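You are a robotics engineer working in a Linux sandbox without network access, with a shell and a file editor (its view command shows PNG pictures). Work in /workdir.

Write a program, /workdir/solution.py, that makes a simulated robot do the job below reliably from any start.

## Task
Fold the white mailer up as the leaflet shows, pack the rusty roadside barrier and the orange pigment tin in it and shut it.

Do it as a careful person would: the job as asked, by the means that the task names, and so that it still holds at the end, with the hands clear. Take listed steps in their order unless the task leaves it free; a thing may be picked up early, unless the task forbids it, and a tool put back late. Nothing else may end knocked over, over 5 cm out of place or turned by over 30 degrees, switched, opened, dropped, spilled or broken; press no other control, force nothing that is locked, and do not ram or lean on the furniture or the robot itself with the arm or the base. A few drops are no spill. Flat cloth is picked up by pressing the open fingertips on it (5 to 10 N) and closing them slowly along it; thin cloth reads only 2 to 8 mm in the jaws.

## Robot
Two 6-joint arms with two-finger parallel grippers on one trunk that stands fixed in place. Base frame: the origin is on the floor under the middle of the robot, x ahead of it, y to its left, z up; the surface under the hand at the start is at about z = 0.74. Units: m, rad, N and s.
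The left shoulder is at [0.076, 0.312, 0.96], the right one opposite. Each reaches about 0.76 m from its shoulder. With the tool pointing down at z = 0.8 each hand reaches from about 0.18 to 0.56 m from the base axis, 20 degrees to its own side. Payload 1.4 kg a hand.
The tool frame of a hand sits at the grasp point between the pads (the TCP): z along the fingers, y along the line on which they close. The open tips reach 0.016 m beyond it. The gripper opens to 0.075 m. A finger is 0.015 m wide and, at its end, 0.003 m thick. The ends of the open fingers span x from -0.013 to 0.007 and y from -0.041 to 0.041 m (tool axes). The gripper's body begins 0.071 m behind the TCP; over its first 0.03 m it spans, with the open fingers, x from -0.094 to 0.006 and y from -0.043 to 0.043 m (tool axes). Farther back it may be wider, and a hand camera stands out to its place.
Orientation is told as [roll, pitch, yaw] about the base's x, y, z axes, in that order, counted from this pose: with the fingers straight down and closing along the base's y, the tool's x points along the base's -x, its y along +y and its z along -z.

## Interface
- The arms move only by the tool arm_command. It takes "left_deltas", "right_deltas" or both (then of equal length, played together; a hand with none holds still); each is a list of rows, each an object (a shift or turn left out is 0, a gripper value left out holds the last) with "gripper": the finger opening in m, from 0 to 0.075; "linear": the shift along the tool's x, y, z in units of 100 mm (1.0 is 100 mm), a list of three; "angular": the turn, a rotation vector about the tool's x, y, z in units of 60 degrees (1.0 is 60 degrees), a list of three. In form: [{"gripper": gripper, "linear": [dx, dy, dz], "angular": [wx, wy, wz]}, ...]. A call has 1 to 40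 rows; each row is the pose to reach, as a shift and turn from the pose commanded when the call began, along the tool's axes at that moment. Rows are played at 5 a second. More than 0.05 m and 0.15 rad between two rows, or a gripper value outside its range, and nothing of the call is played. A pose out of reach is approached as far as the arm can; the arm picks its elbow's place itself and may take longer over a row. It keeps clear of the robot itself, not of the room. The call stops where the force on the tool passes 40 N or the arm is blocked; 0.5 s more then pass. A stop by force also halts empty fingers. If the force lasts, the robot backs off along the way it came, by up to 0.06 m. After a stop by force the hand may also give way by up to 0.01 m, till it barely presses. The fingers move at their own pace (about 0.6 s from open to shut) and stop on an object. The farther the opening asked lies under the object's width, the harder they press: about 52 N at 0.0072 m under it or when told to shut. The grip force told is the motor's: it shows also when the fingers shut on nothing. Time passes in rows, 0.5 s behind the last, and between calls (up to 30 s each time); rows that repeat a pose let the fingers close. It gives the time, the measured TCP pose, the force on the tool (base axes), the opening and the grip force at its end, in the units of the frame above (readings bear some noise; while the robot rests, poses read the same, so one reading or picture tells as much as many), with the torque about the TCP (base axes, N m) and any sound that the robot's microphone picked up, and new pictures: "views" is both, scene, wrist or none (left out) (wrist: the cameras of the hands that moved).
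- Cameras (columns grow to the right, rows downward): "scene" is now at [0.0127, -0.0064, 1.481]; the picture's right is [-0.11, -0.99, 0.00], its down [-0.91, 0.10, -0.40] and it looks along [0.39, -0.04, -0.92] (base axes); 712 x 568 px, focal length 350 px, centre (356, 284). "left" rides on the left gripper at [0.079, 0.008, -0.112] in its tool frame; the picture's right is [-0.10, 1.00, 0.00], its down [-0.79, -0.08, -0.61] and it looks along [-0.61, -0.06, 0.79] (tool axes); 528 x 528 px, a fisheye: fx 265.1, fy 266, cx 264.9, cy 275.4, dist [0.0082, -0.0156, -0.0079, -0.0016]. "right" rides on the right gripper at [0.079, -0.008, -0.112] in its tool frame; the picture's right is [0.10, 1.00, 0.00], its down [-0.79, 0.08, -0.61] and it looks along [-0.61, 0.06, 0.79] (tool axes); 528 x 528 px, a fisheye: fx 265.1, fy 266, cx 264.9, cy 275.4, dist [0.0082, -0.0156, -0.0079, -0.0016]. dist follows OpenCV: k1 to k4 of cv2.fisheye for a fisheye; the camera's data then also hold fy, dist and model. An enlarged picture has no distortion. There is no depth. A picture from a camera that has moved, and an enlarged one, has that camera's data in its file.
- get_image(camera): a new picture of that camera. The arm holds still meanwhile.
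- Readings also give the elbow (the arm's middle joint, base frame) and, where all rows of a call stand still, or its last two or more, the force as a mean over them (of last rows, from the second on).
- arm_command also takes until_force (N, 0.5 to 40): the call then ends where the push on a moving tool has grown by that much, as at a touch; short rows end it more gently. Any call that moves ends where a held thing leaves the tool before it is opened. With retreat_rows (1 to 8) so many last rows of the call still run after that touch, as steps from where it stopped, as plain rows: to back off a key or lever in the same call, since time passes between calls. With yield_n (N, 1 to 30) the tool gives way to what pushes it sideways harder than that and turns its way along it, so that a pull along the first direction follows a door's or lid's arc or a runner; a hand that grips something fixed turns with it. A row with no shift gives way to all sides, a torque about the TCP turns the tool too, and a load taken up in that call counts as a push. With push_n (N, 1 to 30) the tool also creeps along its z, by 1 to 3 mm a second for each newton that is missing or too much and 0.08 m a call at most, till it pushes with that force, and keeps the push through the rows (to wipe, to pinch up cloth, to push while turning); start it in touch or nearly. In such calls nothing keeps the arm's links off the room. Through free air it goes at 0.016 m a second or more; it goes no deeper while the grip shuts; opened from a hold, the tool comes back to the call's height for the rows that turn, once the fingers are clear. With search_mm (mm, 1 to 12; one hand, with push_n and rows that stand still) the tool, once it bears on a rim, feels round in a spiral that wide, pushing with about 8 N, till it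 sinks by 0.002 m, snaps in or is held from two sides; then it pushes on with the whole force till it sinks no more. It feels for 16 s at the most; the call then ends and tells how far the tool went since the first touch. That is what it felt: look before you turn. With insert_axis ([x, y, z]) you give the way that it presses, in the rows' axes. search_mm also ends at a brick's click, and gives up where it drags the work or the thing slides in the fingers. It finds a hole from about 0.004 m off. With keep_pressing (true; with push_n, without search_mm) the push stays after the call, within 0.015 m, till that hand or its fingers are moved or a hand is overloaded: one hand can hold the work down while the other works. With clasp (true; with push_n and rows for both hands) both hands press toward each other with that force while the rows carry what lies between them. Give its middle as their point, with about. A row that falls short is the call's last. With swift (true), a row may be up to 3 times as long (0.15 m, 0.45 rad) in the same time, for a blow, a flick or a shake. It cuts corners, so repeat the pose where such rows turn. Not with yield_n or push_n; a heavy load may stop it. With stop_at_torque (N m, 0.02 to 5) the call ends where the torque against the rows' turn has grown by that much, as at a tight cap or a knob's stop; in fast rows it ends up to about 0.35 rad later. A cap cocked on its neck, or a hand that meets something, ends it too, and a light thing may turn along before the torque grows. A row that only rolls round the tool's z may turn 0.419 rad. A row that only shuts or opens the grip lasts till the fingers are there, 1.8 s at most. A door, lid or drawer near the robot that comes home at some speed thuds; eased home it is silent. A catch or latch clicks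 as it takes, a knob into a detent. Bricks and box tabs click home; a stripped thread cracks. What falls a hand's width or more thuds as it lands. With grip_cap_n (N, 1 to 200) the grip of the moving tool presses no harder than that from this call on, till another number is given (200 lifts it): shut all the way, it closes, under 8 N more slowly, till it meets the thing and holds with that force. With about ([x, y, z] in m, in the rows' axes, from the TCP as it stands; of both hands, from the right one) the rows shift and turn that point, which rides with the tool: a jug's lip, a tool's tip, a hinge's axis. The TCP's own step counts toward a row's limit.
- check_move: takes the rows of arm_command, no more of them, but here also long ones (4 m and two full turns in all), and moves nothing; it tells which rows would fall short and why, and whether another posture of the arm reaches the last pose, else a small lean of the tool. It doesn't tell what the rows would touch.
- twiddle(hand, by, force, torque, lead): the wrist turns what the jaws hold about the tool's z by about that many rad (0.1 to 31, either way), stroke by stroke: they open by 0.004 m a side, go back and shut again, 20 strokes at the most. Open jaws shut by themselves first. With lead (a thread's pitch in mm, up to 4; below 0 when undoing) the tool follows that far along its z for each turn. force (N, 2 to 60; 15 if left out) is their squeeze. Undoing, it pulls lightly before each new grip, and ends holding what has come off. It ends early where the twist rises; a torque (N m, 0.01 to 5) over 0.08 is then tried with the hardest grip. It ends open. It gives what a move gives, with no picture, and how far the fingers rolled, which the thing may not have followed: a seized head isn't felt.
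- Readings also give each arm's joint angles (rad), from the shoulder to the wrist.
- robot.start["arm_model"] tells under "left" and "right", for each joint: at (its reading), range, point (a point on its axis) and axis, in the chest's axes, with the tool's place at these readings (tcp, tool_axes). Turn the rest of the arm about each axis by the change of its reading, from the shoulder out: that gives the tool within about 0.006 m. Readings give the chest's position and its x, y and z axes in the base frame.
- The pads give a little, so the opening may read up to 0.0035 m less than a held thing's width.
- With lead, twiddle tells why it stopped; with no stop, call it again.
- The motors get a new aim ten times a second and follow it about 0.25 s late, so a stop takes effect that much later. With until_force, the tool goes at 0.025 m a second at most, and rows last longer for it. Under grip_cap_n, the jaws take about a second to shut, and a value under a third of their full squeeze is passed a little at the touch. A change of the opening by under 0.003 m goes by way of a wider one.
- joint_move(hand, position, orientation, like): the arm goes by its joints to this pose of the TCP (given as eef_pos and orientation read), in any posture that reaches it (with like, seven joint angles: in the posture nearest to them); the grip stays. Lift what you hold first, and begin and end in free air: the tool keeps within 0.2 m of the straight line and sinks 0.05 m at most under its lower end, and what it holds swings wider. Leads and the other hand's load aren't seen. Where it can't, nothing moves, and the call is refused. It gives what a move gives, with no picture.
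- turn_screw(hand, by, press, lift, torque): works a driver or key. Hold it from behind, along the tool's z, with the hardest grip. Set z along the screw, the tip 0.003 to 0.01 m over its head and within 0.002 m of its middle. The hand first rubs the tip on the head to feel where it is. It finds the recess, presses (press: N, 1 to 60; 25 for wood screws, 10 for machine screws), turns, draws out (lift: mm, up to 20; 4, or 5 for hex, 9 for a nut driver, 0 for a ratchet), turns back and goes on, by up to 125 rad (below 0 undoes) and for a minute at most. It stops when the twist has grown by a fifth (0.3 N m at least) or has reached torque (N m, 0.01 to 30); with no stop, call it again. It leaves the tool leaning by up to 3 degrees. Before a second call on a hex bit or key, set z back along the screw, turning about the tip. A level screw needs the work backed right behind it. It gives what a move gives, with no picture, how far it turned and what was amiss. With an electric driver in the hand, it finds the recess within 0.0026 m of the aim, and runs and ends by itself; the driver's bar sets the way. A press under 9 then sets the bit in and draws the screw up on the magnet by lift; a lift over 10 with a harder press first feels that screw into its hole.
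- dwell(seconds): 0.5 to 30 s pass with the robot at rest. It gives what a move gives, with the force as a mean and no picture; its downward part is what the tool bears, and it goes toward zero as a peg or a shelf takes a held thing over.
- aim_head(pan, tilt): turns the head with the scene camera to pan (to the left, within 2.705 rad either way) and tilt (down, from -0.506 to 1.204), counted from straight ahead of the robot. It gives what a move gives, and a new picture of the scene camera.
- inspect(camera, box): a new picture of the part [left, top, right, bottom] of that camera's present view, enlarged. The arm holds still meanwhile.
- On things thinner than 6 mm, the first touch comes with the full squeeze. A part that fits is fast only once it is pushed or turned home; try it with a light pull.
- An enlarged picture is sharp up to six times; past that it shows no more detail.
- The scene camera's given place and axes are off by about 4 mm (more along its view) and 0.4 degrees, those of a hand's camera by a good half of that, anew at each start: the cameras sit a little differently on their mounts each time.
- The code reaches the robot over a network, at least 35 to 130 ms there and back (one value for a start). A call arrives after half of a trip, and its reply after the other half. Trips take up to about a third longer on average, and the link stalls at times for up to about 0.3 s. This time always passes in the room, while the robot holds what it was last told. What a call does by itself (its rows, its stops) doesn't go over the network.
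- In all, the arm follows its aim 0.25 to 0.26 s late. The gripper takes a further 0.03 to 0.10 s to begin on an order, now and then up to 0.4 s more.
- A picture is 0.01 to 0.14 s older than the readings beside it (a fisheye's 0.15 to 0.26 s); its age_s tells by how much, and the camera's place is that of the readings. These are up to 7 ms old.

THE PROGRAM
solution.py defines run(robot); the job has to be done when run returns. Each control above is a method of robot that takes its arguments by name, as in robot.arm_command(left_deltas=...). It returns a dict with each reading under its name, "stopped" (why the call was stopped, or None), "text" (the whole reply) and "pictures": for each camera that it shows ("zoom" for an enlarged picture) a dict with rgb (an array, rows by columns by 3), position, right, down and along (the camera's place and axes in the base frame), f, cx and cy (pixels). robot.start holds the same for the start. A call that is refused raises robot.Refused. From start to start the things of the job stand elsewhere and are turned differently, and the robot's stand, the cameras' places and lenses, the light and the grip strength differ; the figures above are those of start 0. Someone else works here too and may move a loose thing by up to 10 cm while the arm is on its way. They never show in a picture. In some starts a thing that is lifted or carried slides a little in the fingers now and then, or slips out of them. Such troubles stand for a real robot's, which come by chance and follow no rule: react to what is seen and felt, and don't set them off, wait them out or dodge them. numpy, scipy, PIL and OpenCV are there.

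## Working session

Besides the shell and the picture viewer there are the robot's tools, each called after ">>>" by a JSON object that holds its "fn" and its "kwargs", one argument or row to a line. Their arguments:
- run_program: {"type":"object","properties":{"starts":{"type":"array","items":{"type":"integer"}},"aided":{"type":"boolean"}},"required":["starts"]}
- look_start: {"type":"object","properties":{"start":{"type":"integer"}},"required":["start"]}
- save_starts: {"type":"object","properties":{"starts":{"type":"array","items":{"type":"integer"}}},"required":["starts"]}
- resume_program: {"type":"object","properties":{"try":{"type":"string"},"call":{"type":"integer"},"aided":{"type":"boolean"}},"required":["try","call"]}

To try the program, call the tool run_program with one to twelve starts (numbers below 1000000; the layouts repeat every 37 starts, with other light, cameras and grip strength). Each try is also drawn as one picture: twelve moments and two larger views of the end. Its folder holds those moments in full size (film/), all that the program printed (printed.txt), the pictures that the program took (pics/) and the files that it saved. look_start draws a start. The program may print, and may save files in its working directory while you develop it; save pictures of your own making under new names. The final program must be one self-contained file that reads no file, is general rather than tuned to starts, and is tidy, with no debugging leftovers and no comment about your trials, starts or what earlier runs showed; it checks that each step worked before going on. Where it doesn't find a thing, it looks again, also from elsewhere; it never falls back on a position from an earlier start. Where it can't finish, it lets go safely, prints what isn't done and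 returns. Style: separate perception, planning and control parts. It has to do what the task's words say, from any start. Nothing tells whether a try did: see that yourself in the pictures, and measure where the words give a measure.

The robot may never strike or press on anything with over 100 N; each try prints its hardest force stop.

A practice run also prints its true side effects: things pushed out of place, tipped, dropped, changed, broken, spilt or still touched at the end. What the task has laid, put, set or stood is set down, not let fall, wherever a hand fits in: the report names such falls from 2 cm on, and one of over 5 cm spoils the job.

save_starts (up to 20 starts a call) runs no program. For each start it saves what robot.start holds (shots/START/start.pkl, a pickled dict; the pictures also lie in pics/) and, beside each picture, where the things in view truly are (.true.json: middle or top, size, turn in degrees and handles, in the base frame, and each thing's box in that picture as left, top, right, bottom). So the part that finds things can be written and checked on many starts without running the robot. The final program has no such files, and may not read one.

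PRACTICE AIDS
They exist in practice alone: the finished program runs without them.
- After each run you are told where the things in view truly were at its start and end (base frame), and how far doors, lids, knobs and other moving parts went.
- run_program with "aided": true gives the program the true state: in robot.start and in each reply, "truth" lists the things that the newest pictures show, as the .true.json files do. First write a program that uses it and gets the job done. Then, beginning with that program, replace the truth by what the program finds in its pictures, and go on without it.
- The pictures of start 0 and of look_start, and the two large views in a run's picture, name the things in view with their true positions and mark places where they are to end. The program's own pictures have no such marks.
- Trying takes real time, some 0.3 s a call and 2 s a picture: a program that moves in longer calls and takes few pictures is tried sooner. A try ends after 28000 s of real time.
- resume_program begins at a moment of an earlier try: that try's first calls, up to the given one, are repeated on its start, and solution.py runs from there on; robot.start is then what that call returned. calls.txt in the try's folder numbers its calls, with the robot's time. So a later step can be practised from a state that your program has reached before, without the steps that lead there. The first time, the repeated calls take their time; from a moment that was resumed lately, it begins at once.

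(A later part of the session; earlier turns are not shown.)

```bash
cd /workdir && cat dev/model.py dev/survey.py dev/eyes.py
```

```text
CARD = 0.003


def arc(centre, radius, start, end, count=6):
    a = np.radians(np.linspace(start, end, count))
    return list(zip(centre[0] + radius * np.cos(a), centre[1] + radius * np.sin(a)))


def mirrored(half):
    """The whole of a line that is given on its +X side."""
    return half + [(-x, y) for x, y in half[::-1]]


class Panel:
    """A stiff piece of the blank: its crease and its cut edges, in millimetres on the flat blank."""

    def __init__(self, name, parent, pivot, outward, cuts, outline=None):
        self.name, self.parent = name, parent
        self.pivot = np.r_[pivot, 0.0] / 1000
        self.outward = np.r_[outward, 0.0]
        self.axis = np.cross(self.outward, UP)
        self.along = np.abs(self.axis) * (-1 if outward[0] and pivot[1] > 0 else 1)
        self.outline = np.array(outline or cuts[0], float) / 1000
        self.cuts = [np.array(c, float) / 1000 for c in cuts]
        self.corner = self.outline.min(0)
        size = np.ceil((self.outline.max(0) - self.corner) * 2000).astype(int) + 1
        self.mask = np.zeros(size[::-1], np.uint8)
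        cv2.fillPoly(self.mask, [np.round((self.outline - self.corner) * 2000).astype(np.int32)], 1)

    def holds(self, xy):
        i = np.round((xy - self.corner) * 2000).astype(int)
        inside = ((i >= 0) & (i < self.mask.shape[::-1])).all(-1)
        inside[inside] = self.mask[i[inside][:, 1], i[inside][:, 0]] > 0
        return inside


def blank_panels():
    """X runs along the front wall, Y toward the lid, from the middle of the floor."""
    front_edge = mirrored([(94.8, -126.9)] + arc((0, -126.9), 10.8, 0, 75, 4))
    panels = [
        Panel("floor", None, (0, 0), (1, 0), [], mirrored([(98.3, -61.5), (98.3, 61.5)])),
        Panel("front", "floor", (0, -61.5), (0, -1), [front_edge], front_edge + [(-94.8, -61.5), (94.8, -61.5)]),
        Panel("back", "floor", (0, 61.5), (0, 1), [], mirrored([(94.8, 61.5), (94.8, 126.5)])),
        Panel("lid", "back", (0, 126.5), (0, 1), [], mirrored([(87.5, 126.5), (87.5, 246.5)])),
        Panel("flap", "lid", (0, 246.5), (0, 1), [mirrored([(83.1, 248.5)] + arc((61.1, 285), 22, 0, 90))]),
    ]
    for side, s in (("left", -1), ("right", 1)):
        def line(points, t=1):
            return [(s * x, t * y) for x, y in points]

        def both(points):
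            return line(points) + line(points[::-1], -1)
        for end, t in (("front", -1), ("back", 1)):
            ear = line([(97, 65), (149.5, 65), (153.5, 69), (153.5, 109), (128.5, 122.8), (97, 124.8)], t)
            panels.append(Panel(f"{side} {end} ear", end, (s * 94.8, t * 94.5), (s, 0), [ear],
                                line([(94.8, 65)], t) + ear + line([(94.8, 125)], t)))
        inner = both([(170.1, 59), (234.7, 56.3)])
        rim = line([(171, 59), (234.7, 56.3), (234.7, 45)])
        wing = line([(89, 129.5), (104, 134.4), (120, 146.3), (133, 162), (144, 181), (144, 221.2), (89, 241)])
        panels += [
            Panel(side + " wall", "floor", (s * 98.3, 0), (s, 0),
                  [line([(99, 63.3), (163.3, 63.3)], t) for t in (1, -1)], both([(98.3, 63.3), (163.3, 63.3)])),
            Panel(side + " top", side + " wall", (s * 163.3, 0), (s, 0), [], both([(163.3, 59), (170.1, 59)])),
            Panel(side + " inner", side + " top", (s * 170.1, 0), (s, 0),
                  [rim, both([(234.7, 19)]), [(x, -y) for x, y in rim]], inner),
            Panel(side + " wing", "lid", (s * 87.5, 185), (s, 0), [wing],
                  line([(87.5, 129)]) + wing + line([(87.5, 242)])),
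        ]
    return panels


PANELS = blank_panels()
INDEX = {p.name: i for i, p in enumerate(PANELS)}


def ancestry():
    table = np.zeros((len(PANELS), len(PANELS)), bool)
    for i, p in enumerate(PANELS[1:], 1):
        table[i] = table[INDEX[p.parent]]
        table[i, i] = True
    return table


CARRIED_BY = ancestry()


class Mailer:
    """Where the floor lies and how far each crease is folded; frames take the flat blank to each panel's place."""

    def __init__(self, origin, R, angles=None):
        self.origin, self.R = np.array(origin, float), np.array(R, float)
        self.angles = np.zeros(len(PANELS)) if angles is None else np.array(angles, float)
        self.yaw = np.degrees(np.arctan2(self.R[1, 0], self.R[0, 0]))
        self.frames = [(self.R, self.origin + self.R[:, 2] * CARD / 2)]
        for p, angle in zip(PANELS[1:], self.angles[1:]):
            R, t = self.frames[INDEX[p.parent]]
            fold = rot(p.axis, angle)
            self.frames.append((R @ fold, t + R @ (p.pivot - fold @ p.pivot)))

    def __getitem__(self, name):
        return float(np.degrees(self.angles[INDEX[name]]))

    def folded(self, changes):
        angles = self.angles.copy()
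        for name, degrees in changes.items():
            angles[INDEX[name]] = np.radians(degrees)
        return Mailer(self.origin, self.R, angles)

    def latched(self, side):
        return self[side + " wall"] > 80 and self[side + " top"] > 70

    def locked(self):
        """The creases that a side holds fast once it is rolled in, with their angles."""
        angles = {}
        for side in filter(self.latched, HANDS):
            angles.update({name: 90 for name in INDEX if name.startswith(side) and "wing" not in name}, front=86, back=87)
        return angles

    def laid(self, x, y, yaw):
        return Mailer([x, y, TABLE], rot(UP, np.radians(yaw)), self.angles)

    def toward(self, other, share):
        turn = cv2.Rodrigues(rotvec(other.R @ self.R.T) * share)[0]
        return Mailer(self.origin + share * (other.origin - self.origin), turn @ self.R,
                      self.angles + share * (other.angles - self.angles))

    def at(self, x, y, z=0.0):
        """The point so many millimetres from the floor's middle, in the mailer's axes."""
        return self.origin + self.way(x, y, z) * MM

    def way(self, x, y, z=0.0):
        return vector(x, y, z) @ self.R.T

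    def axes(self, name):
        """A panel's directions: along its crease (with X, or Y, or down once it stands), away from it, and inside."""
        panel, R = PANELS[INDEX[name]], self.frames[INDEX[name]][0]
        return R @ panel.along, R @ panel.outward, R[:, 2]

    def on(self, name, along, out, inside=0.0):
        """The point so many millimetres from the middle of a panel's crease, in the panel's directions."""
        R, t = self.frames[INDEX[name]]
        return t + R @ PANELS[INDEX[name]].pivot + vector(along, out, inside) @ np.array(self.axes(name)) * MM


def sprung_back(folded):
    """The angle at which a crease comes to rest after it was folded so far."""
    return max(0.0, 0.6 * (folded - 16))


def crease_moment(name, rest, angle):
    """What it takes (N m) to hold a crease that rested at one angle at another."""
    panel = PANELS[INDEX[name]]
    length = np.ptp(panel.outline @ panel.axis[:2])
    rest = max(rest, 0.0)
    return (1.3 if "wall" in name else 0.7) * length * np.clip((angle - rest) / (rest / 1.5 + 16), 0, 1)


def rim_of(mailer):
    """Points round all the panels."""
    rims = [np.linspace(p.outline, np.roll(p.outline, 1, 0), 4 if len(p.outline) < 8 else 1, endpoint=False)
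            for p in PANELS]
    return np.vstack([rim.reshape(-1, 2) @ R[:, :2].T + t for rim, (R, t) in zip(rims, mailer.frames)])


class Overhead:
    """A picture as seen from straight above: rows run along the base's x, columns along its y."""

    def __init__(self, view, low, high, cell, height=TABLE):
        self.low, self.cell = np.array(low, float), cell
        x, y = np.meshgrid(np.arange(low[0], high[0], cell), np.arange(low[1], high[1], cell), indexing="ij")
        pixels = view.project(vector(x, y, height))
        self.seen = view.sees(pixels)
        self.colour = np.log(view.sample(view.rgb, pixels).astype(np.float32) + 6)
        self.xy = vector(x, y)

    def tones(self, wood):
        """Against the table's wood: how much lighter, redder and bluer each cell is."""
        red, green, blue = np.moveaxis(cv2.GaussianBlur(self.colour, (0, 0), 0.8) - wood, -1, 0)
        return green, red - green, blue - green


def blobs(mask, opening=1, closing=1):
    mask = cv2.morphologyEx(mask.astype(np.uint8), cv2.MORPH_CLOSE, np.ones((closing, closing)))
    count, labels = cv2.connectedComponents(cv2.morphologyEx(mask, cv2.MORPH_OPEN, np.ones((opening, opening))))
    return sorted((labels == i for i in range(1, count)), key=lambda blob: -blob.sum())


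def wood_colour(top):
    red, green, blue = np.moveaxis(top.colour, -1, 0)
    brown = top.seen & (green - blue > 0.2) & (red - green > 0.08) & (red - green < green - blue)
    brown &= green > np.percentile(green[top.seen], 35)
    return np.median(top.colour[blobs(brown, 5)[0]], 0) if brown.sum() > 500 else None


def find_table(top, wood):
    """The near, far, right and left edge of the table as far as it shows."""
    light, red, blue = top.tones(wood)
    bare = top.seen & (np.abs(light) < 0.35) & (np.abs(red) < 0.07) & (np.abs(blue) < 0.11)
    xy = top.xy[np.any(blobs(bare, 5)[:3], 0)]
    (near, right), (far, left) = np.percentile(xy, [0.2, 99.8], axis=0)
    return near, far, right, left


def covered_by(mailer, view, top, margin):
    """The cells of an overhead picture that the mailer hides."""
    mask = np.zeros(top.seen.shape, np.uint8)
    for p, (R, t) in zip(PANELS, mailer.frames):
        corners = view.on_plane(view.project(p.outline @ R[:, :2].T + t), TABLE)
        cv2.fillPoly(mask, [np.round((corners[:, 1::-1] - top.low[::-1]) / top.cell).astype(np.int32)], 1)
    return cv2.dilate(mask, np.ones((2 * int(margin / top.cell) + 1,) * 2)) > 0


def find_mailer(view, wood, mailer, count=1):
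    """Places at which a mailer of this shape is pale where the wood round it is not, the best first."""
    cell, half = 0.005, 90
    top = Overhead(view, (0.1, -0.35), (0.75, 0.65), cell)
    frame = Overhead(view, mailer.origin[:2] - half * cell, mailer.origin[:2] + (half + 0.5) * cell, cell)
    light, _, blue = top.tones(wood)
    pale = np.clip(np.minimum((blue - 0.06) / 0.08, (light + blue + 0.45) / 0.15), 0, 1)
    pale = np.pad(np.where(top.seen & (light > -0.9), 2 * pale - 1, 0), half).astype(np.float32)
    found = []
    for yaw in range(-180, 180, 4):
        shape = covered_by(mailer.laid(*mailer.origin[:2], yaw), view, frame, 0).astype(np.float32)
        ring = cv2.dilate(shape, np.ones((9, 9))) - shape
        match = cv2.matchTemplate(pale, shape / shape.sum() - ring / ring.sum(), cv2.TM_CCORR) / 2
        found.append((match.max(), *top.xy.reshape(-1, 2)[match.argmax()], yaw))
    found = np.array(found)
    peaks = found[(found[:, 0] >= np.roll(found[:, 0], 1)) & (found[:, 0] >= np.roll(found[:, 0], -1))]
    return [mailer.laid(*pose) for score, *pose in sorted(peaks.tolist(), reverse=True)[:count] if score > 0.35]


def leaflet_at(x, y, yaw, width=0.43):
    """The leaning board whose foot ends here on the left."""
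    lean = np.radians(26)
    centre = np.r_[x, y, TABLE] + rot(UP, yaw) @ rot((0, 1, 0), lean) @ [0.06, -width / 2, 0.15]
    return Block(centre, (0.124, width, 0.31), yaw, lean)


def find_leaflet(top, wood, table, covered):
    """The board that stands at the back of the table, from the line of its foot."""
    near, far, right, left = table
    light, _, blue = top.tones(wood)
    x, y = np.moveaxis(top.xy, -1, 0)
    pale = (blue > 0.12) & (light > 0) & ~covered & (x > near) & (x < far - 0.03) & (y > right) & (y < left)
    boards = blobs(pale, 3, 9)
    if not boards or boards[0].sum() * top.cell ** 2 < 0.015:
        return None
    columns = np.flatnonzero(boards[0].any(0))
    foot = top.xy[boards[0].argmax(0)[columns], columns]
    on_line = np.abs(foot[:, 0] - np.median(foot[:, 0])) < 0.04
    for within in (0.02, 0.01, 0.006):
        line = np.polyfit(foot[on_line, 1], foot[on_line, 0], 1)
        on_line = np.abs(foot[:, 0] - np.polyval(line, foot[:, 1])) < within
    end = foot[on_line, 1].max() + 0.005
    yaw = -np.arctan(line[0])
    return leaflet_at(np.polyval(line, end), end, yaw)


GOODS = {"barrier": (0.144, 0.036, 0.024), "tin": (0.041, 0.041, 0.019)}


def find_goods(view, wood, table, mailer):
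    """The barrier as a dull, dark bar and the tin as an orange disc."""
    near, far, right, left = table
    top = Overhead(view, (near - 0.03, right), (far, left), 0.002)
    light, red, blue = top.tones(wood)
    free = top.seen & ~covered_by(mailer, view, top, 0.004)
    found = {}
    for blob in blobs(free & (light < -0.25) & (red < 0.03) & (light > -1.5), 3, 7):
        (x, y), size, angle = cv2.minAreaRect(top.xy[blob].astype(np.float32))
        if 0.125 < max(size) < 0.175 and 0.025 < min(size) < 0.06 and "barrier" not in found:
            found["barrier"] = Block((x, y, TABLE + 0.012), GOODS["barrier"],
                                     np.radians(angle + 90 * (size[1] > size[0])))
    for blob in blobs(free & (red > 0.3), 1, 9):
        (x, y), radius = cv2.minEnclosingCircle(top.xy[blob].astype(np.float32))
        on_barrier = "barrier" in found and found["barrier"].gaps(np.r_[x, y, TABLE]) < 0.01
        if 0.016 < radius < 0.034 and not on_barrier and "tin" not in found:
            middle = view.on_plane(view.project(np.r_[x, y, TABLE]), TABLE + 0.009)
            found["tin"] = Block(middle, GOODS["tin"])
    return found


ON_TABLE = np.array([0.006, 0.006, 0.0, 0.0, 0.0, 0.04])
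LOOSE = np.array([0.015, 0.015, 0.0, 0.0, 0.0, 0.08])
CUT_AT_START = np.zeros(len(PANELS))


def camera_pose(kin, q, errors, seat):
    """Where a hand camera is at these read angles; errors are the joints' offsets and the mount's shift and turn."""
    p, R = kin.forward(q + errors[:6] + kin.sag(q))[:2]
    R_seat = R @ cv2.Rodrigues(errors[9:12])[0]
    return p + R @ errors[6:9] + R_seat @ seat[0], R_seat @ seat[1]


class Eyes:
    """Takes pictures and places their cameras by what is known of their errors."""

    def __init__(self, robot, hands):
        self.robot, self.hands = robot, hands
        self.seats, self.errors, self.head, self.head_error = {}, {}, None, np.zeros(6)
        for hand in HANDS:
            view, (p, R) = View(robot.start["pictures"][hand]), hands[hand].pose
            self.seats[hand], self.errors[hand] = ((view.position - p) @ R, R.T @ view.R), np.zeros(12)

    def mask_arms(self, view):
        mask = np.zeros(view.blocked.shape, np.uint8)
        for arm in self.hands.arms.values():
            balls = arm_balls(arm.kin, arm.angles(), arm.width)
            sight = balls - view.position
            shown = (unit(sight) @ view.R[:, 2] > 0.15) & (np.linalg.norm(sight, axis=1) > RADII + 0.045)
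            centres = view.project(balls)
            sizes = view.focal[0] * (RADII + 0.002) / np.maximum(sight @ view.R[:, 2], 0.02)
            if view.dist is not None:
                sizes = view.focal[0] * (RADII + 0.002) / np.linalg.norm(sight, axis=1)
            for centre, size in zip(centres[shown], sizes[shown]):
                cv2.circle(mask, np.round(centre).astype(int).tolist(), int(size), 1, -1)
        dark = cv2.blur(view.rgb.max(2), (5, 5)) < 0.28 * np.percentile(view.rgb.max(2), 90)
        view.blocked = cv2.dilate(mask | dark, np.ones((3, 3))) > 0
        return view

    def raw(self, hand):
        """A picture of a hand's camera as given, and the arm's read angles that go with it."""
        view = View(self.robot.get_image(camera=hand)["pictures"][hand])
        R = view.R @ self.seats[hand][1].T
        return view, self.hands[hand].kin.inverse(view.position - R @ self.seats[hand][0], R)[0]

    def placed(self, hand, view, q):
        arm = self.hands[hand]
        view.position, view.R = camera_pose(arm.kin, q - arm.kin.FLEX * arm.torque, self.errors[hand], self.seats[hand])
        view.hub = view.position - view.R @ self.seats[hand][1].T @ self.seats[hand][0]
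        view.spread = np.array([0.0015, 0.0015, 0.0015, 0.006, 0.006, 0.006])
        return self.mask_arms(view)

    def wrist(self, hand):
        return self.placed(hand, *self.raw(hand))

    def corrected(self, picture):
        view = View(picture)
        view.nudge(self.head_error)
        view.spread = np.array([0.0015, 0.0015, 0.0015, 0.0015, 0.0015, 0.002])
        return self.mask_arms(view)

    def scene(self, pan=None, tilt=None):
        reply = self.robot.get_image(camera="scene") if pan is None else self.robot.aim_head(pan=pan, tilt=tilt)
        self.head = self.corrected(reply["pictures"]["scene"])
        return self.head

    def close_up(self, points, margin=15):
        """The part of the scene camera's view round these points, enlarged."""
        pixels = self.head.project(points)
        size = np.array(self.head.rgb.shape[1::-1])
        half = min(((np.ptp(pixels, axis=0) + 2 * margin) / size).max(), 1.0) * size / 2
        centre = np.clip((pixels.min(0) + pixels.max(0)) / 2, half, size - half)
        box = np.round(np.r_[centre - half, centre + half]).astype(int).tolist()
        return self.corrected(self.robot.inspect(camera="scene", box=box)["pictures"]["zoom"])

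    def learn_mount(self, hand, view, q):
        arm = self.hands[hand]
        error = mount_error(view, *arm.kin.forward(q)[:2], arm.width * MM)
        if error is not None:
            self.errors[hand][6:9] = error
        return error

    def sight(self, hand, view, q, mailer):
        """Where a hand camera is in the mailer's axes, or None if it doesn't show the mailer well."""
        self.placed(hand, view, q).spread = np.array([0.01, 0.01, 0.01, 0.06, 0.06, 0.06])
        _, agreed, expected = fit_mailer(mailer, [view], np.zeros(6), CUT_AT_START, reaches=(36, 30, 20, 12, 8, 5, 3, 3))
        if agreed.sum() < max(90, 0.6 * expected.sum()):
            return None
        return hand, q, (view.position - mailer.origin) @ mailer.R, mailer.R.T @ view.R

    def calibrate(self, sights, mailer, mounts):
        """Finds the joints' offsets, the mounts' errors and the mailer's place that explain these sights."""
        spread = np.r_[[0.015] * 3, [0.08] * 3, 0.0006, 0.0006, 0.002, [0.005] * 3]
        prior = np.r_[np.concatenate([np.r_[np.zeros(6), mounts[hand], np.zeros(3)] for hand in HANDS]), 0, 0, 0]

        def moved(x):
            return mailer.laid(*(mailer.origin[:2] + x[24:26]), mailer.yaw + np.degrees(x[26]))

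        def misses(x):
            blank, rows = moved(x), [(x - prior) / np.r_[spread, spread, 0.01, 0.01, 0.04]]
            for hand, q, position, R in sights:
                seat, errors = self.seats[hand], x[12 * HANDS.index(hand):][:12]
                p_model, R_model = camera_pose(self.hands[hand].kin, q, errors, seat)
                to_tcp = -seat[1].T @ seat[0]
                rows.append((p_model + R_model @ to_tcp - blank.origin - blank.R @ (position + R @ to_tcp)) / 0.0012)
                rows.append(rotvec(R_model @ (blank.R @ R).T) / 0.006)
            return np.concatenate(rows)
        x = least_squares(misses, prior, loss="soft_l1", x_scale=0.01).x
        for i, hand in enumerate(HANDS):
            self.errors[hand] = x[12 * i:12 * i + 12]
            self.hands[hand].reoffset(self.errors[hand][:6])
        return moved(x)

    def calibrate_head(self, mailer):
        view = self.close_up(rim_of(mailer))
        position, R = view.position, view.R
        view.spread = np.array([0.004, 0.004, 0.006, 0.007, 0.007, 0.007])
        _, agreed, expected = fit_mailer(mailer, [view], np.zeros(6), CUT_AT_START)
        if agreed.sum() > 0.5 * expected.sum():
            turn = view.R @ R.T @ cv2.Rodrigues(self.head_error[3:])[0]
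            self.head_error = np.r_[self.head_error[:3] + view.position - position, rotvec(turn)]

    def track(self, mailer, views, unsure, pose_spread=ON_TABLE):
        """The mailer as these views show it, and the share of its edges that agree.

        unsure gives for some creases the angles between which they are searched.
        """
        locked = mailer.locked()
        mailer, unsure = mailer.folded(locked), {name: span for name, span in unsure.items() if name not in locked}
        loose = CARRIED_BY[:, [INDEX[name] for name in unsure]].any(1)
        angle_spread = np.where(mailer.angles != 0, 0.06, 0.01)
        angle_spread[[INDEX[name] for name in locked]] = 0.012
        shown = np.array([name not in locked or name.split()[-1] not in ("ear", "inner") for name in INDEX])
        cameras = [(v.position, v.R, v.hub) for v in views]
        mailer = fit_mailer(mailer, views, pose_spread, angle_spread / 2, shown & ~loose)[0]
        for name, (low, high) in unsure.items():
            tried = np.arange(low, high + 1, 1.5)
            scores = [agreement(mailer.folded({name: a}), views, CARRIED_BY[:, INDEX[name]])
                      - abs(a - mailer[name]) / 15 for a in tried]
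            mailer = mailer.folded({name: tried[np.argmax(scores)]})
            angle_spread[INDEX[name]] = 0.06
        for view, camera in zip(views, cameras):
            view.position, view.R, view.hub = camera
        return fit_mailer(mailer, views, pose_spread, angle_spread, shown, (10, 8, 5, 3, 3))
```

```bash
cd /workdir && sed -n '/^def tuck_stroke/,/^def shut_stroke/p' runs/056_start2/solution.py; cat runs/056_start2/log.txt | cut -c1-200; echo; cat runs/057_start2/log.txt | cut -c1-200; cat dev/plan.py
```

```text
def tuck_stroke(mailer, along, pitch, flip, lean, out=38.0, press=10.0):
    """One fingertip bends the flap under; the other lands on the lid, brings it down and presses it shut."""
    start, rest, across = 180 - mailer["back"] - mailer["lid"], mailer["flap"], mailer.way(1, 0)

    def pose(state, place, finger, slope, opening, push):
        span, down = mailer.way(0, cosd(slope), sind(slope)), mailer.way(0, sind(slope), -cosd(slope))
        R = tool_frame(column(cosd(pitch)) * down + column(sind(pitch)) * across, column(np.sign(flip)) * span)
        return Step(place + column(along) * across * MM, R,
                    vector(leading_corner(R, -UP), finger * np.sign(flip) * opening / 2, 16), opening, state,
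                    ("flap", "lid"), mailer.way(0, *push), 0.04)

    def on_flap(elevation, flap, slope, opening, push, lift=0.0):
        state = ajar(mailer, elevation, flap=flap)
        return pose(state, state.on("flap", 0, out, -1.5 - lift), -1, slope, opening, push)

    def astride(elevation, flap, slope):
        state = ajar(mailer, elevation, flap=flap)
        apart = state.on("lid", 0, 0, -1.5) - state.on("flap", 0, out, -1.5)
        opening = apart @ state.axes("lid")[2] / -sind(elevation + slope) / MM
        return on_flap(elevation, flap, slope, 4 * round(opening / 4 - 0.3), (0.3, -3.5))

    def on_lid(elevation, spot, slope, opening, force, lift=0.0):
        state = ajar(mailer, elevation, flap=90 + elevation * 0.7)
        return pose(state, state.on("lid", 0, spot, -1.5 - lift), 1, slope, opening, (0, -force))
    first, high = on_flap(start, rest, lean, 40, (0, 0), 7), max(start - 20, 56)
    return {"reach": drawn_back(first, (45, 20, 0), first.opening),
            "bend": [on_flap(start - 1, rest + 4, lean, 40, (-0.4, -0.5)),
                     on_flap(start - 12, (rest + 80) / 2, lean * 0.7, 40, (-1.2, -2.5)),
                     on_flap((start + 2 * high) / 3, 86, lean * 0.35 + 2, 40, (-0.8, -4)), astride(high, 108, 4)],
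            "close": [astride(e, 113, 10) for e in np.linspace(high, 38, 5)[1:]] + [astride(31, 113, 11), astride(24, 110, 16)],
            "shut": [on_lid(17, 68, 11, 68, 3), on_lid(7, 72, 10, OPEN, 4), on_lid(0, 74, 8, OPEN, 5),
                     on_lid(-2, 74, 8, OPEN, press)],
            "leave": [on_lid(0, 74, 8, OPEN, 0, lift) for lift in (3, 25, 70)]}


def shut_stroke(mailer, x, out, lean_x, lean_y, roll, press=12.0):
>> tuck
  plan(2) the front R 1.4 along=27 out=33 lean=52 flip=-1
  [556] look 233/347 front=86 back=87 lid=-4 flap=45 Lfe=90 Lbe=90 Lwall=90 Ltop=90 Linner=90 Lwing=91 Rfe=90 Rbe=90 Rwall=90 Rtop=90 Rinner=90 Rwing=91 @384,3,-89 | true: lid=1 Rtop=78 Rinner=102 383
  [557] pinned R tip[24, -64, 36] err[-3, -1, 1] w=2.4 F[0, 1, 9] | front=88 back=84 flap=42 Lfe=90 Lbe=90 Lwall=90 Ltop=87 Linner=92 Lwing=92 Rfe=90 Rbe=90 Rwall=90 Rtop=78 Rinner=102 Rwing=92 @381,5
  plan(0) the flap L 0.4 along=1 tilt=25 lean=14 flip=0
  [560] look 267/373 front=86 back=87 flap=42 Lfe=90 Lbe=90 Lwall=90 Ltop=90 Linner=90 Lwing=91 Rfe=90 Rbe=90 Rwall=90 Rtop=90 Rinner=90 Rwing=91 @384,0,-89 | true: lid=1 Rtop=78 Rinner=102 381,5,-89
  [562] steer L tip[5, 74, 221] err[-1, 3, -2] w=39.4 F[1, 2, 1] | lid=3 @381,5,-89
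  [563] steer L tip[5, 39, 207] err[-1, 1, -1] w=39.4 F[-4, -3, 0] | lid=15 flap=55 @381,5,-89
  [564] steer L tip[5, 28, 189] err[-1, -4, 0] w=39.4 F[1, 2, 7] | lid=19 flap=78 @381,5,-89
  [565] steer L tip[4, 20, 173] err[-3, -1, 5] w=35.6 F[-2, -1, 7] | lid=24 flap=101 @381,5,-89
  [567] alone L tip[4, 19, 172] err[-2, -2, 4] w=35.6 F[0, -2, 6] |  @381,5,-89
  [568] steer L tip[6, 12, 157] err[0, 4, 1] w=35.9 F[3, 4, 6] | lid=27 flap=119 @381,5,-89
  [569] steer L tip[7, 1, 144] err[1, 4, 1] w=40.2 F[-5, -3, 2] | lid=34 @381,5,-89
  [570] steer L tip[7, -11, 127] err[1, 0, 0] w=42.4 F[-3, -2, 3] | lid=47 @381,5,-89
  [571] steer L tip[7, -15, 106] err[1, 2, -4] w=38.9 F[-3, -4, 4] | lid=62 flap=133 @379,4,-89
  [572] steer L tip[7, -19, 99] err[1, -1, 0] w=56.2 F[1, 1, 4] | lid=65 flap=112 @382,5,-89
  [573] steer L tip[7, -22, 89] err[1, 0, 1] w=56.2 F[2, 2, 3] | lid=72 @382,5,-89
  [573] in L tip[7, -22, 89] err[1, 0, 1] w=56.2 F[2, 2, 3] |  @382,5,-89
  [576] shut L tip[7, -27, 84] err[1, 6, 0] w=67.8 F[-4, -3, 3] | lid=76 flap=95 @382,5,-89
  [577] shut L tip[8, -32, 76] err[1, 11, 3] w=74.8 F[1, 3, 7] | lid=84 flap=92 @381,5,-89
  [578] shut L tip[8, -32, 75] err[1, 13, 9] w=74.5 F[-3, 0, 10] |  @381,5,-89
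  [579] shut L tip[7, -33, 73] err[1, 13, 10] w=74.5 F[-2, 1, 16] | lid=87 flap=90 @381,5,-89
  [582] look 131/253 front=87 back=87 lid=83 flap=80 Lfe=90 Lbe=90 Lwall=90 Ltop=90 Linner=90 Lwing=91 Rfe=90 Rbe=90 Rwall=90 Rtop=90 Rinner=90 Rwing=91 @381,-8,-89 | true: flap=92 Rtop=78 Rinner=102 
== tuck call 582 t=1269 real=119
>> end2
  [584] look 123/131 front=86 back=87 lid=83 flap=80 Lfe=90 Lbe=90 Lwall=90 Ltop=90 Linner=90 Lwing=91 Rfe=90 Rbe=90 Rwall=90 Rtop=90 Rinner=90 Rwing=91 @381,2,-89 | true:  379,6,-89
== end2 call 584 t=1276 real=129

>> tuck
  plan(2) the front R 4.0 along=24 out=30 lean=51 flip=-1
  [556] look 234/346 front=86 back=87 lid=-4 flap=44 Lfe=90 Lbe=90 Lwall=90 Ltop=90 Linner=90 Lwing=91 Rfe=90 Rbe=90 Rwall=90 Rtop=90 Rinner=90 Rwing=91 @383,2,-89 | true: lid=1 Rtop=78 Rinner=102 383
  [557] pinned R tip[20, -65, 33] err[-4, -1, 1] w=2.2 F[1, -1, 11] | front=87 back=84 flap=42 Lfe=90 Lbe=90 Lwall=90 Ltop=87 Linner=92 Lwing=92 Rfe=90 Rbe=90 Rwall=90 Rtop=78 Rinner=102 Rwing=92 @381
  plan(0) the flap L 0.4 along=0 tilt=25 lean=14 flip=1
  [560] look 253/351 front=86 back=87 flap=41 Lfe=90 Lbe=90 Lwall=90 Ltop=90 Linner=90 Lwing=91 Rfe=90 Rbe=90 Rwall=90 Rtop=90 Rinner=90 Rwing=90 @382,1,-90 | true: Rtop=78 Rinner=102 381,5,-89
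  [562] steer L tip[4, 76, 222] err[-1, 3, -1] w=41.6 F[2, 5, 2] | lid=3 @380,5,-89
  [563] steer L tip[5, 39, 207] err[-1, 0, -2] w=41.3 F[3, 7, 4] | lid=16 flap=55 @380,4,-89
  [564] steer L tip[4, 25, 188] err[-1, -5, 1] w=41.6 F[-4, -6, 2] | lid=22 flap=73 @380,4,-89
  [565] steer L tip[4, 19, 171] err[-2, -1, 7] w=41.6 F[-3, -4, 5] | lid=26 flap=92 @380,4,-89
  [567] alone L tip[4, 20, 170] err[-1, 0, 6] w=41.6 F[-2, -4, 4] |  @385,4,-87
  [568] steer L tip[5, 3, 149] err[0, -3, -4] w=41.8 F[3, 3, 5] | lid=37 flap=103 @385,4,-87
  [569] steer L tip[5, -8, 138] err[0, -2, -5] w=41.6 F[3, 3, 3] | lid=46 @385,4,-87
  [570] steer L tip[6, -17, 128] err[0, 1, -2] w=41.8 F[4, 3, 2] | lid=53 @386,4,-87
  [571] steer L tip[7, -12, 111] err[2, 3, 0] w=52.1 F[-2, -3, 2] | lid=65 flap=80 @402,3,-87
  [572] steer L tip[6, -17, 101] err[0, 2, 0] w=52.1 F[2, 3, 1] | lid=72 flap=74 @403,4,-87
  [573] steer L tip[4, -25, 90] err[-2, 0, -2] w=52.1 F[4, 5, 0] | lid=78 flap=69 @403,5,-87
  [573] in L tip[4, -25, 90] err[-2, 0, -2] w=52.1 F[4, 5, 0] |  @403,5,-87
  [576] look 72/266 front=86 back=87 lid=96 flap=100 Lfe=90 Lbe=90 Lwall=90 Ltop=90 Linner=90 Lwing=91 Rfe=90 Rbe=90 Rwall=90 Rtop=90 Rinner=90 Rwing=90 @373,-1,-91 | true: lid=52 flap=53 Rtop=78 Rinn
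Traceback (most recent call last):
  File "solution.py", line 2138, in stages
    print('>>',n); f(J); checkpoint(J,n)
                   ~^^^
  File "solution.py", line 2156, in <lambda>
    ('tuck',lambda J:J.shut()),
                     ~~~~~~^^
  File "solution.py", line 2042, in shut
    self.tuck(plan)
    ~~~~~~~~~^^^^^^
  File "solution.py", line 1895, in tuck
    self.look(hand, unsure={"lid": (-5, 95), "flap": (40, 116)})
    ~~~~~~~~~^^^^^^^^^^^^^^^^^^^^^^^^^^^^^^^^^^^^^^^^^^^^^^^^^^^
  File "solution.py", line 1682, in look
    raise Astray
sol.Astray



def hand_balls():
    """Balls that fill the hand, in tool axes: x, y, z, radius, and the finger (-1 or 1) that each rides on."""
    balls = []
    for depth, count in ((1.5, 2), (8, 3), (16, 3), (25, 4), (36, 4), (48, 4), (62, 5), (76, 5)):
        radius = 1.5 + depth / 8
        far = np.interp(depth, (0, 56, 71), (-5, -55, -95))
        balls += [(x, s * radius, 16 - depth, radius, s) for s in (-1, 1)
                  for x in np.linspace(7 - radius, far + 1.4 * radius, count)]
    balls += [(x, y, -86, 17, 0) for x in (-81, -57, -33, -9) for y in (-31, 0, 31)]
    balls += [(-44, 0, z, 33, 0) for z in (-115, -140)]
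    balls += [(x, 0, -95 - 0.4 * x, 10, 0) for x in (15, 32, 49, 66)] + [(85, 0, -125, 21, 0)]
    return np.array(balls) * [MM, MM, MM, MM, 1]


HAND = hand_balls()
LINKS = np.array([(4, 0, 0, 36), (4, -30, 0, 38), (4, -9, 63, 40), (3, 0, 0, 48), (3, -55, 15, 45), (3, -115, 38, 48),
                  (3, -197, 34, 58), (2, 0, 0, 56), (2, -90, 0, 44)]) * [1, MM, MM, MM]
RADII = np.r_[HAND[:, 3], LINKS[:, 3]]
FINGERS = np.r_[HAND[:, 4] != 0, np.zeros(len(LINKS), bool)]
TIPS = FINGERS * np.where(np.r_[HAND[:, 2], LINKS[:, 3]] > 0.005, 1.0, 0.004)
PALM = np.r_[(HAND[:, 2] > -0.11) & (HAND[:, 4] == 0), np.zeros(len(LINKS))] * 0.016
SLACK = np.where(FINGERS, 0.006, 0.016)


def arm_balls(kin, q, opening):
    p, R, points, axes = kin.forward(q)
    local = HAND[:, :3] + HAND[:, 4:] * [0, opening * MM / 2, 0]
    end = LINKS[:, 0].astype(int)
    along = unit(points[..., end, :] - points[..., end - 1, :])
    links = points[..., end, :] + along * LINKS[:, 1:2] + np.cross(along, axes[..., 1:2, :]) * LINKS[:, 2:3]
    return np.concatenate([p[..., None, :] + local @ np.swapaxes(R, -1, -2), links], -2)


def panel_fields():
    """For each panel the distance to its outline on a millimetre grid round its middle."""
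    grid = np.stack(np.meshgrid(np.arange(-160, 161), np.arange(-160, 161), indexing="ij"), -1) * MM
    middles = np.array([np.r_[(p.outline.min(0) + p.outline.max(0)) / 2, 0] for p in PANELS])
    fields = [cv2.distanceTransform((~p.holds(grid + m[:2])).astype(np.uint8), cv2.DIST_L2, 5) * MM
              for p, m in zip(PANELS, middles)]
    return middles, np.array(fields)


MIDDLES, FIELDS = panel_fields()


def card_gaps(mailer, points):
    """The distance of each point from each panel."""
    R, t = (np.array(v) for v in zip(*mailer.frames))
    local = (points @ R - (np.einsum("pi,pij->pj", t, R) + MIDDLES)[:, None]).astype(np.float32)
    i = np.clip(local[..., :2] * 1000 + 160.5, 0, 320).astype(np.int32)
    aside = FIELDS[np.arange(len(PANELS))[:, None], i[..., 0], i[..., 1]]
    return np.hypot(aside, np.maximum(np.abs(local[..., 2]) - CARD / 2, 0))


class Block:
    """A box, turned by the yaw and leaning along its length."""

    def __init__(self, centre, size, yaw=0.0, lean=0.0):
        self.centre, self.half, self.yaw = np.array(centre, float), np.array(size, float) / 2, yaw
        self.R = rot(UP, yaw) @ rot((0, 1, 0), lean)

    def gaps(self, points):
        beyond = np.abs((points - self.centre) @ self.R) - self.half
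        return np.linalg.norm(np.maximum(beyond, 0), axis=-1) + np.minimum(beyond.max(-1), 0)


TRUNK = [Block((0.045, 0, 0.66), (0.23, 0.82, 0.46)), Block((0, 0, 1.2), (0.14, 0.14, 0.7)),
         Block((0.06, 0.3, 0.93), (0.13, 0.13, 0.16)), Block((0.06, -0.3, 0.93), (0.13, 0.13, 0.16))]


class Step:
    """A point of the tool (tip: mm, tool axes) at a place, the mailer's state, and the push and the moment given there."""

    def __init__(self, place, R, tip, opening, mailer, touch=(), push=(0, 0, 0), speed=0.05, moment=(0, 0, 0)):
        self.R, self.tip, self.opening, self.mailer = R, np.asarray(tip, float) * MM, opening, mailer
        self.p = place - turned(R, self.tip)
        self.touch, self.push, self.speed = touch, np.asarray(push, float), speed
        self.moment = np.asarray(moment, float)


class Room:
    """What the hands must keep clear of."""

    def __init__(self):
        self.blocks = {}
        self.near, self.far, self.right, self.left = 0.0, 1.0, -1.0, 1.0

    def on_table(self, points):
        """How far within the table's edges these points lie."""
        x, y = points[..., 0], points[..., 1]
        return np.minimum(np.minimum(x - self.near, self.far - x), np.minimum(y - self.right, self.left - y))

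    def mailer_gaps(self, mailer, poses):
        """How far the mailer, laid at each (x, y, yaw), keeps from other things and from falling off the table."""
        rim = (rim_of(mailer) - mailer.origin) @ mailer.R
        points = np.vstack([rim, [0, 0.02, 0]])
        x, y, yaw = np.moveaxis(poses[..., None, :], -1, 0)
        c, s = cosd(yaw), sind(yaw)
        points = vector(x + c * points[:, 0] - s * points[:, 1], y + s * points[:, 0] + c * points[:, 1],
                        TABLE + points[:, 2])
        gap = self.on_table(points[..., -1, :]) - 0.045
        for block in self.blocks.values():
            gap = np.minimum(gap, block.gaps(points).min(-1))
        return gap

    def gaps(self, balls, mailer, touch=(), others=None):
        """How far each ball keeps from everything, in units of its slack."""
        gap = balls[..., 2] - TABLE + np.where(FINGERS & ("table" in touch), 1.0, 0.0)
        if "footing" in touch:
            gap = np.minimum(gap, np.where(TIPS > 0.5, self.on_table(balls) - 0.003, 1.0))
        for name, block in self.blocks.items():
            gap = np.minimum(gap, block.gaps(balls) + np.where(FINGERS & (name in touch), 1.0, 0.0))
        for block in TRUNK:
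            gap[..., :-3] = np.minimum(gap[..., :-3], block.gaps(balls[..., :-3, :]))
        if mailer is not None:
            card = card_gaps(mailer, balls.reshape(-1, 3)).reshape((-1,) + balls.shape[:-1])
            card[[INDEX[name] for name in touch if name in INDEX]] += FINGERS
            card[[INDEX[name[:-5]] for name in touch if name.endswith(" face")]] += TIPS
            card[[INDEX[name[:-1]] for name in touch if name.endswith("!")]] += PALM
            gap = np.minimum(gap, card.min(0))
        if others is not None:
            centres, radii, flat = (v.astype(np.float32) for v in (*others, balls.reshape(-1, 3)))
            apart = np.sum(flat ** 2, 1)[:, None] + np.sum(centres ** 2, 1) - 2 * flat @ centres.T
            gap = np.minimum(gap, (np.sqrt(np.maximum(apart, 0)) - radii - 0.008).min(1).reshape(gap.shape))
        return (gap - RADII) / SLACK


def steps_of(stroke):
    return [step for part in stroke.values() for step in part]


class Planner:
    def __init__(self, room):
        self.room = room
        self.kin = {hand: Kinematics(hand) for hand in HANDS}
        self.random = np.random.default_rng(0)

    def swept(self, hand, steps):
        """The balls of an arm all along its steps, as an obstacle for the other arm."""
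        kin = self.kin[hand]
        keep = ~FINGERS | (np.arange(len(RADII)) % 3 == 0)
        balls = [arm_balls(kin, kin.inverse(s.p, s.R)[0], s.opening)[keep] for s in steps]
        balls, radii = np.concatenate(balls), np.tile(RADII[keep], len(steps))
        distinct = np.unique(np.round(np.c_[balls, radii] / 0.014), axis=0, return_index=True)[1]
        return balls[distinct], radii[distinct]

    def judge(self, hand, steps, cost, others, shortlist):
        """Adds what the joint limits and the gaps cost; only the most hopeful few are checked for gaps."""
        kin, count = self.kin[hand], len(cost)
        p = np.stack([np.broadcast_to(s.p, (count, 3)) for s in steps])
        R = np.stack([np.broadcast_to(s.R, (count, 3, 3)) for s in steps])
        q, margin = kin.inverse(p, R)
        leap = np.abs(np.diff(q, axis=0)).max((0, 2)) > 1.5 if len(steps) > 1 else False
        margin = np.where(leap, -1.0, margin.min(0))
        cost = cost + 10 * np.maximum(1 - margin / 0.2, 0) ** 2 + 100 * (margin < 0.01)
        order = np.argsort(cost)[:shortlist]
        gap = np.min([self.room.gaps(arm_balls(kin, q[i, order], s.opening), s.mailer, s.touch,
                                     None if i and np.array_equal(q[i], q[i - 1]) else others)
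                      for i, s in enumerate(steps)], 0)
        crowding = np.maximum(1 - gap, 0) ** 2
        return order, cost[order] + 10 * crowding.max(1) + 10 * crowding.mean(1) + 100 * (gap.min(1) < 0)

    def choose(self, hand, build, ranges, others=None, rounds=5):
        """The best values for build(**values); a range is (low, high) or (low, high, liked, how far off costs 1).

        Gives the cost and the values. From a cost of 100 on, the stroke can't be done.
        """
        low, high, liked, leeway = np.array([(*r, 0, np.inf)[:4] for r in ranges.values()], float).T
        values = self.random.uniform(low, high, (600, len(low)))
        for i in range(rounds):
            cost = np.sum(((values - liked) / leeway) ** 2, 1)
            steps = steps_of(build(**dict(zip(ranges, values.T))))
            order, cost = self.judge(hand, steps, cost, others, 40 if i else 150)
            best = values[order[np.argsort(cost)[:5]]]
            mutants = best[self.random.integers(0, 5, 35)] + self.random.normal(size=(35, len(low))) * (
                high - low) * 0.15 * 0.6 ** i
            values = np.vstack([best, np.clip(mutants, low, high)])
        return cost.min(), dict(zip(ranges, best[0]))

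    def route(self, hand, start, goal, opening, mailer, others):
        """Joint angles to pass through on a free way from start to goal, or None."""
        kin = self.kin[hand]

        def gaps(q):
            return self.room.gaps(arm_balls(kin, q, opening), mailer, (), others).min(-1)

        def free(way, wary):
            for a, b in zip(way[:-1], way[1:]):
                q = np.linspace(a, b, int(np.abs(b - a).max() / 0.035) + 2)
                need = np.minimum(*(g - 0.2 + np.abs(q - end).max(1) * 10 * wary ** 2 for g, end in ends))
                if (gaps(q) < np.minimum(need, 0.8 * wary)).any():
                    return False
            return True
        ends = [(gaps(q), q) for q in (start, goal)]
        for wary in (1.0, 0.4):
            if free([start, goal], wary):
                return [goal]
            for count, scatter in ((1, 0.2), (2, 0.2), (1, 0.5), (2, 0.4), (2, 0.7)):
                share = self.random.uniform(0, 1, (300, 1, 1)) if count == 1 else np.array([[[0.05], [0.95]]])
                vias = start + share * (goal - start) + self.random.normal(size=(300, count, 6)) * scatter
                vias = np.clip(vias, kin.LOW + 0.1, kin.HIGH - 0.1)
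                vias = vias[(gaps(vias) > 1.5).all(1) & (vias[..., 2] > 0.6).all(1)]
                ways = [np.vstack([start, via, goal]) for via in vias]
                ways.sort(key=lambda way: np.linalg.norm(np.diff(way, axis=0) * [2, 2, 2, 1, 1, 0.5], axis=1).sum())
                for way in ways[:50]:
                    if free(way, wary):
                        return list(way[1:])
        return None

    def slide_way(self, mailer, goal):
        """Poses (x, y, yaw) by which the mailer gets to the goal clear of all else, or None."""
        start = np.r_[mailer.origin[:2], mailer.yaw]
        turn = (goal[2] - start[2] + 180) % 360 - 180
        ends = vector(*goal[:2], start[2] + turn - np.sign(turn) * 360 * (np.arange(400) % 4 == 3))
        shares = np.linspace(0, 1, 25)[1:, None, None]
        bulges = self.random.normal(size=(2, 400, 3)) * [0.07, 0.12, 20] * np.linspace(0, 1, 400)[:, None]
        ways = start + shares * (ends - start) + np.sin(np.pi * shares) * (bulges[0] + (2 * shares - 1) * bulges[1])
        gap = self.room.mailer_gaps(mailer, ways)
        cost = np.linalg.norm(np.diff(ways, axis=0) * [1, 1, 0.003], axis=2).sum(0)
        cost += 0.3 * np.mean(np.maximum(1 - gap / 0.03, 0) ** 2, 0)
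        cost += np.mean(np.maximum(np.abs(ways[..., 0] - 0.38) - 0.06, 0), 0) * 5
        cost += 100 * (gap.min(0) < min(0.004, self.room.mailer_gaps(mailer, start) - 0.002))
        return ways[:, cost.argmin()] if cost.min() < 100 else None

    def places(self, mailer, liked, count=16):
        """Poses (x, y, yaw) at which the mailer lies clear of all else, from the nearest to the liked one on."""
        astray = self.random.normal(size=(800, 3)) * np.linspace(0, 2.5, 800)[:, None]
        astray = astray[np.argsort(np.linalg.norm(astray, axis=1))]
        poses = liked + astray * [0.025, 0.05, 14]
        chosen = []
        for i in np.flatnonzero(self.room.mailer_gaps(mailer, poses) > 0.015):
            if all(np.linalg.norm(astray[i] - astray[k]) > 0.9 for k in chosen):
                chosen.append(i)
        return poses[chosen[:count]]

    def lookouts(self, hand, mailer, count):
        """Postures, as unlike as may be, from which the hand's camera sees the mailer well."""
        kin, n = self.kin[hand], 6000
        p = mailer.origin + self.random.uniform((-0.2, -0.25, 0.09), (0.1, 0.25, 0.17), (n, 3))
        R = leaning(mailer, *self.random.uniform((-45, -45, -180), (45, 45, 180), (n, 3)).T)
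        q, margin = kin.inverse(p, R)
        camera, sight = p + R @ [0.08, 0, -0.11], R @ [-0.45, 0, 0.89]
        aside = np.linalg.norm(camera + sight * (TABLE - camera[:, 2:]) / sight[:, 2:] - mailer.at(0, 40), axis=1)
        q = q[np.argsort(aside + (margin < 0.15) + (sight[:, 2] > -0.5))[:min(300, np.sum(margin > 0.15) // 4)]]
        q = q[self.room.gaps(arm_balls(kin, q, OPEN), mailer).min(1) > 2.5]
        chosen = [q[0]]
        while len(chosen) < count:
            apart = np.linalg.norm((q[:, None] - chosen) * [2, 2, 2, 1.5, 1.5, 0.7], axis=2)
            chosen.append(q[apart.min(1).argmax()])
        return chosen[:1] + sorted(chosen[1:], key=lambda posture: posture[5])
```

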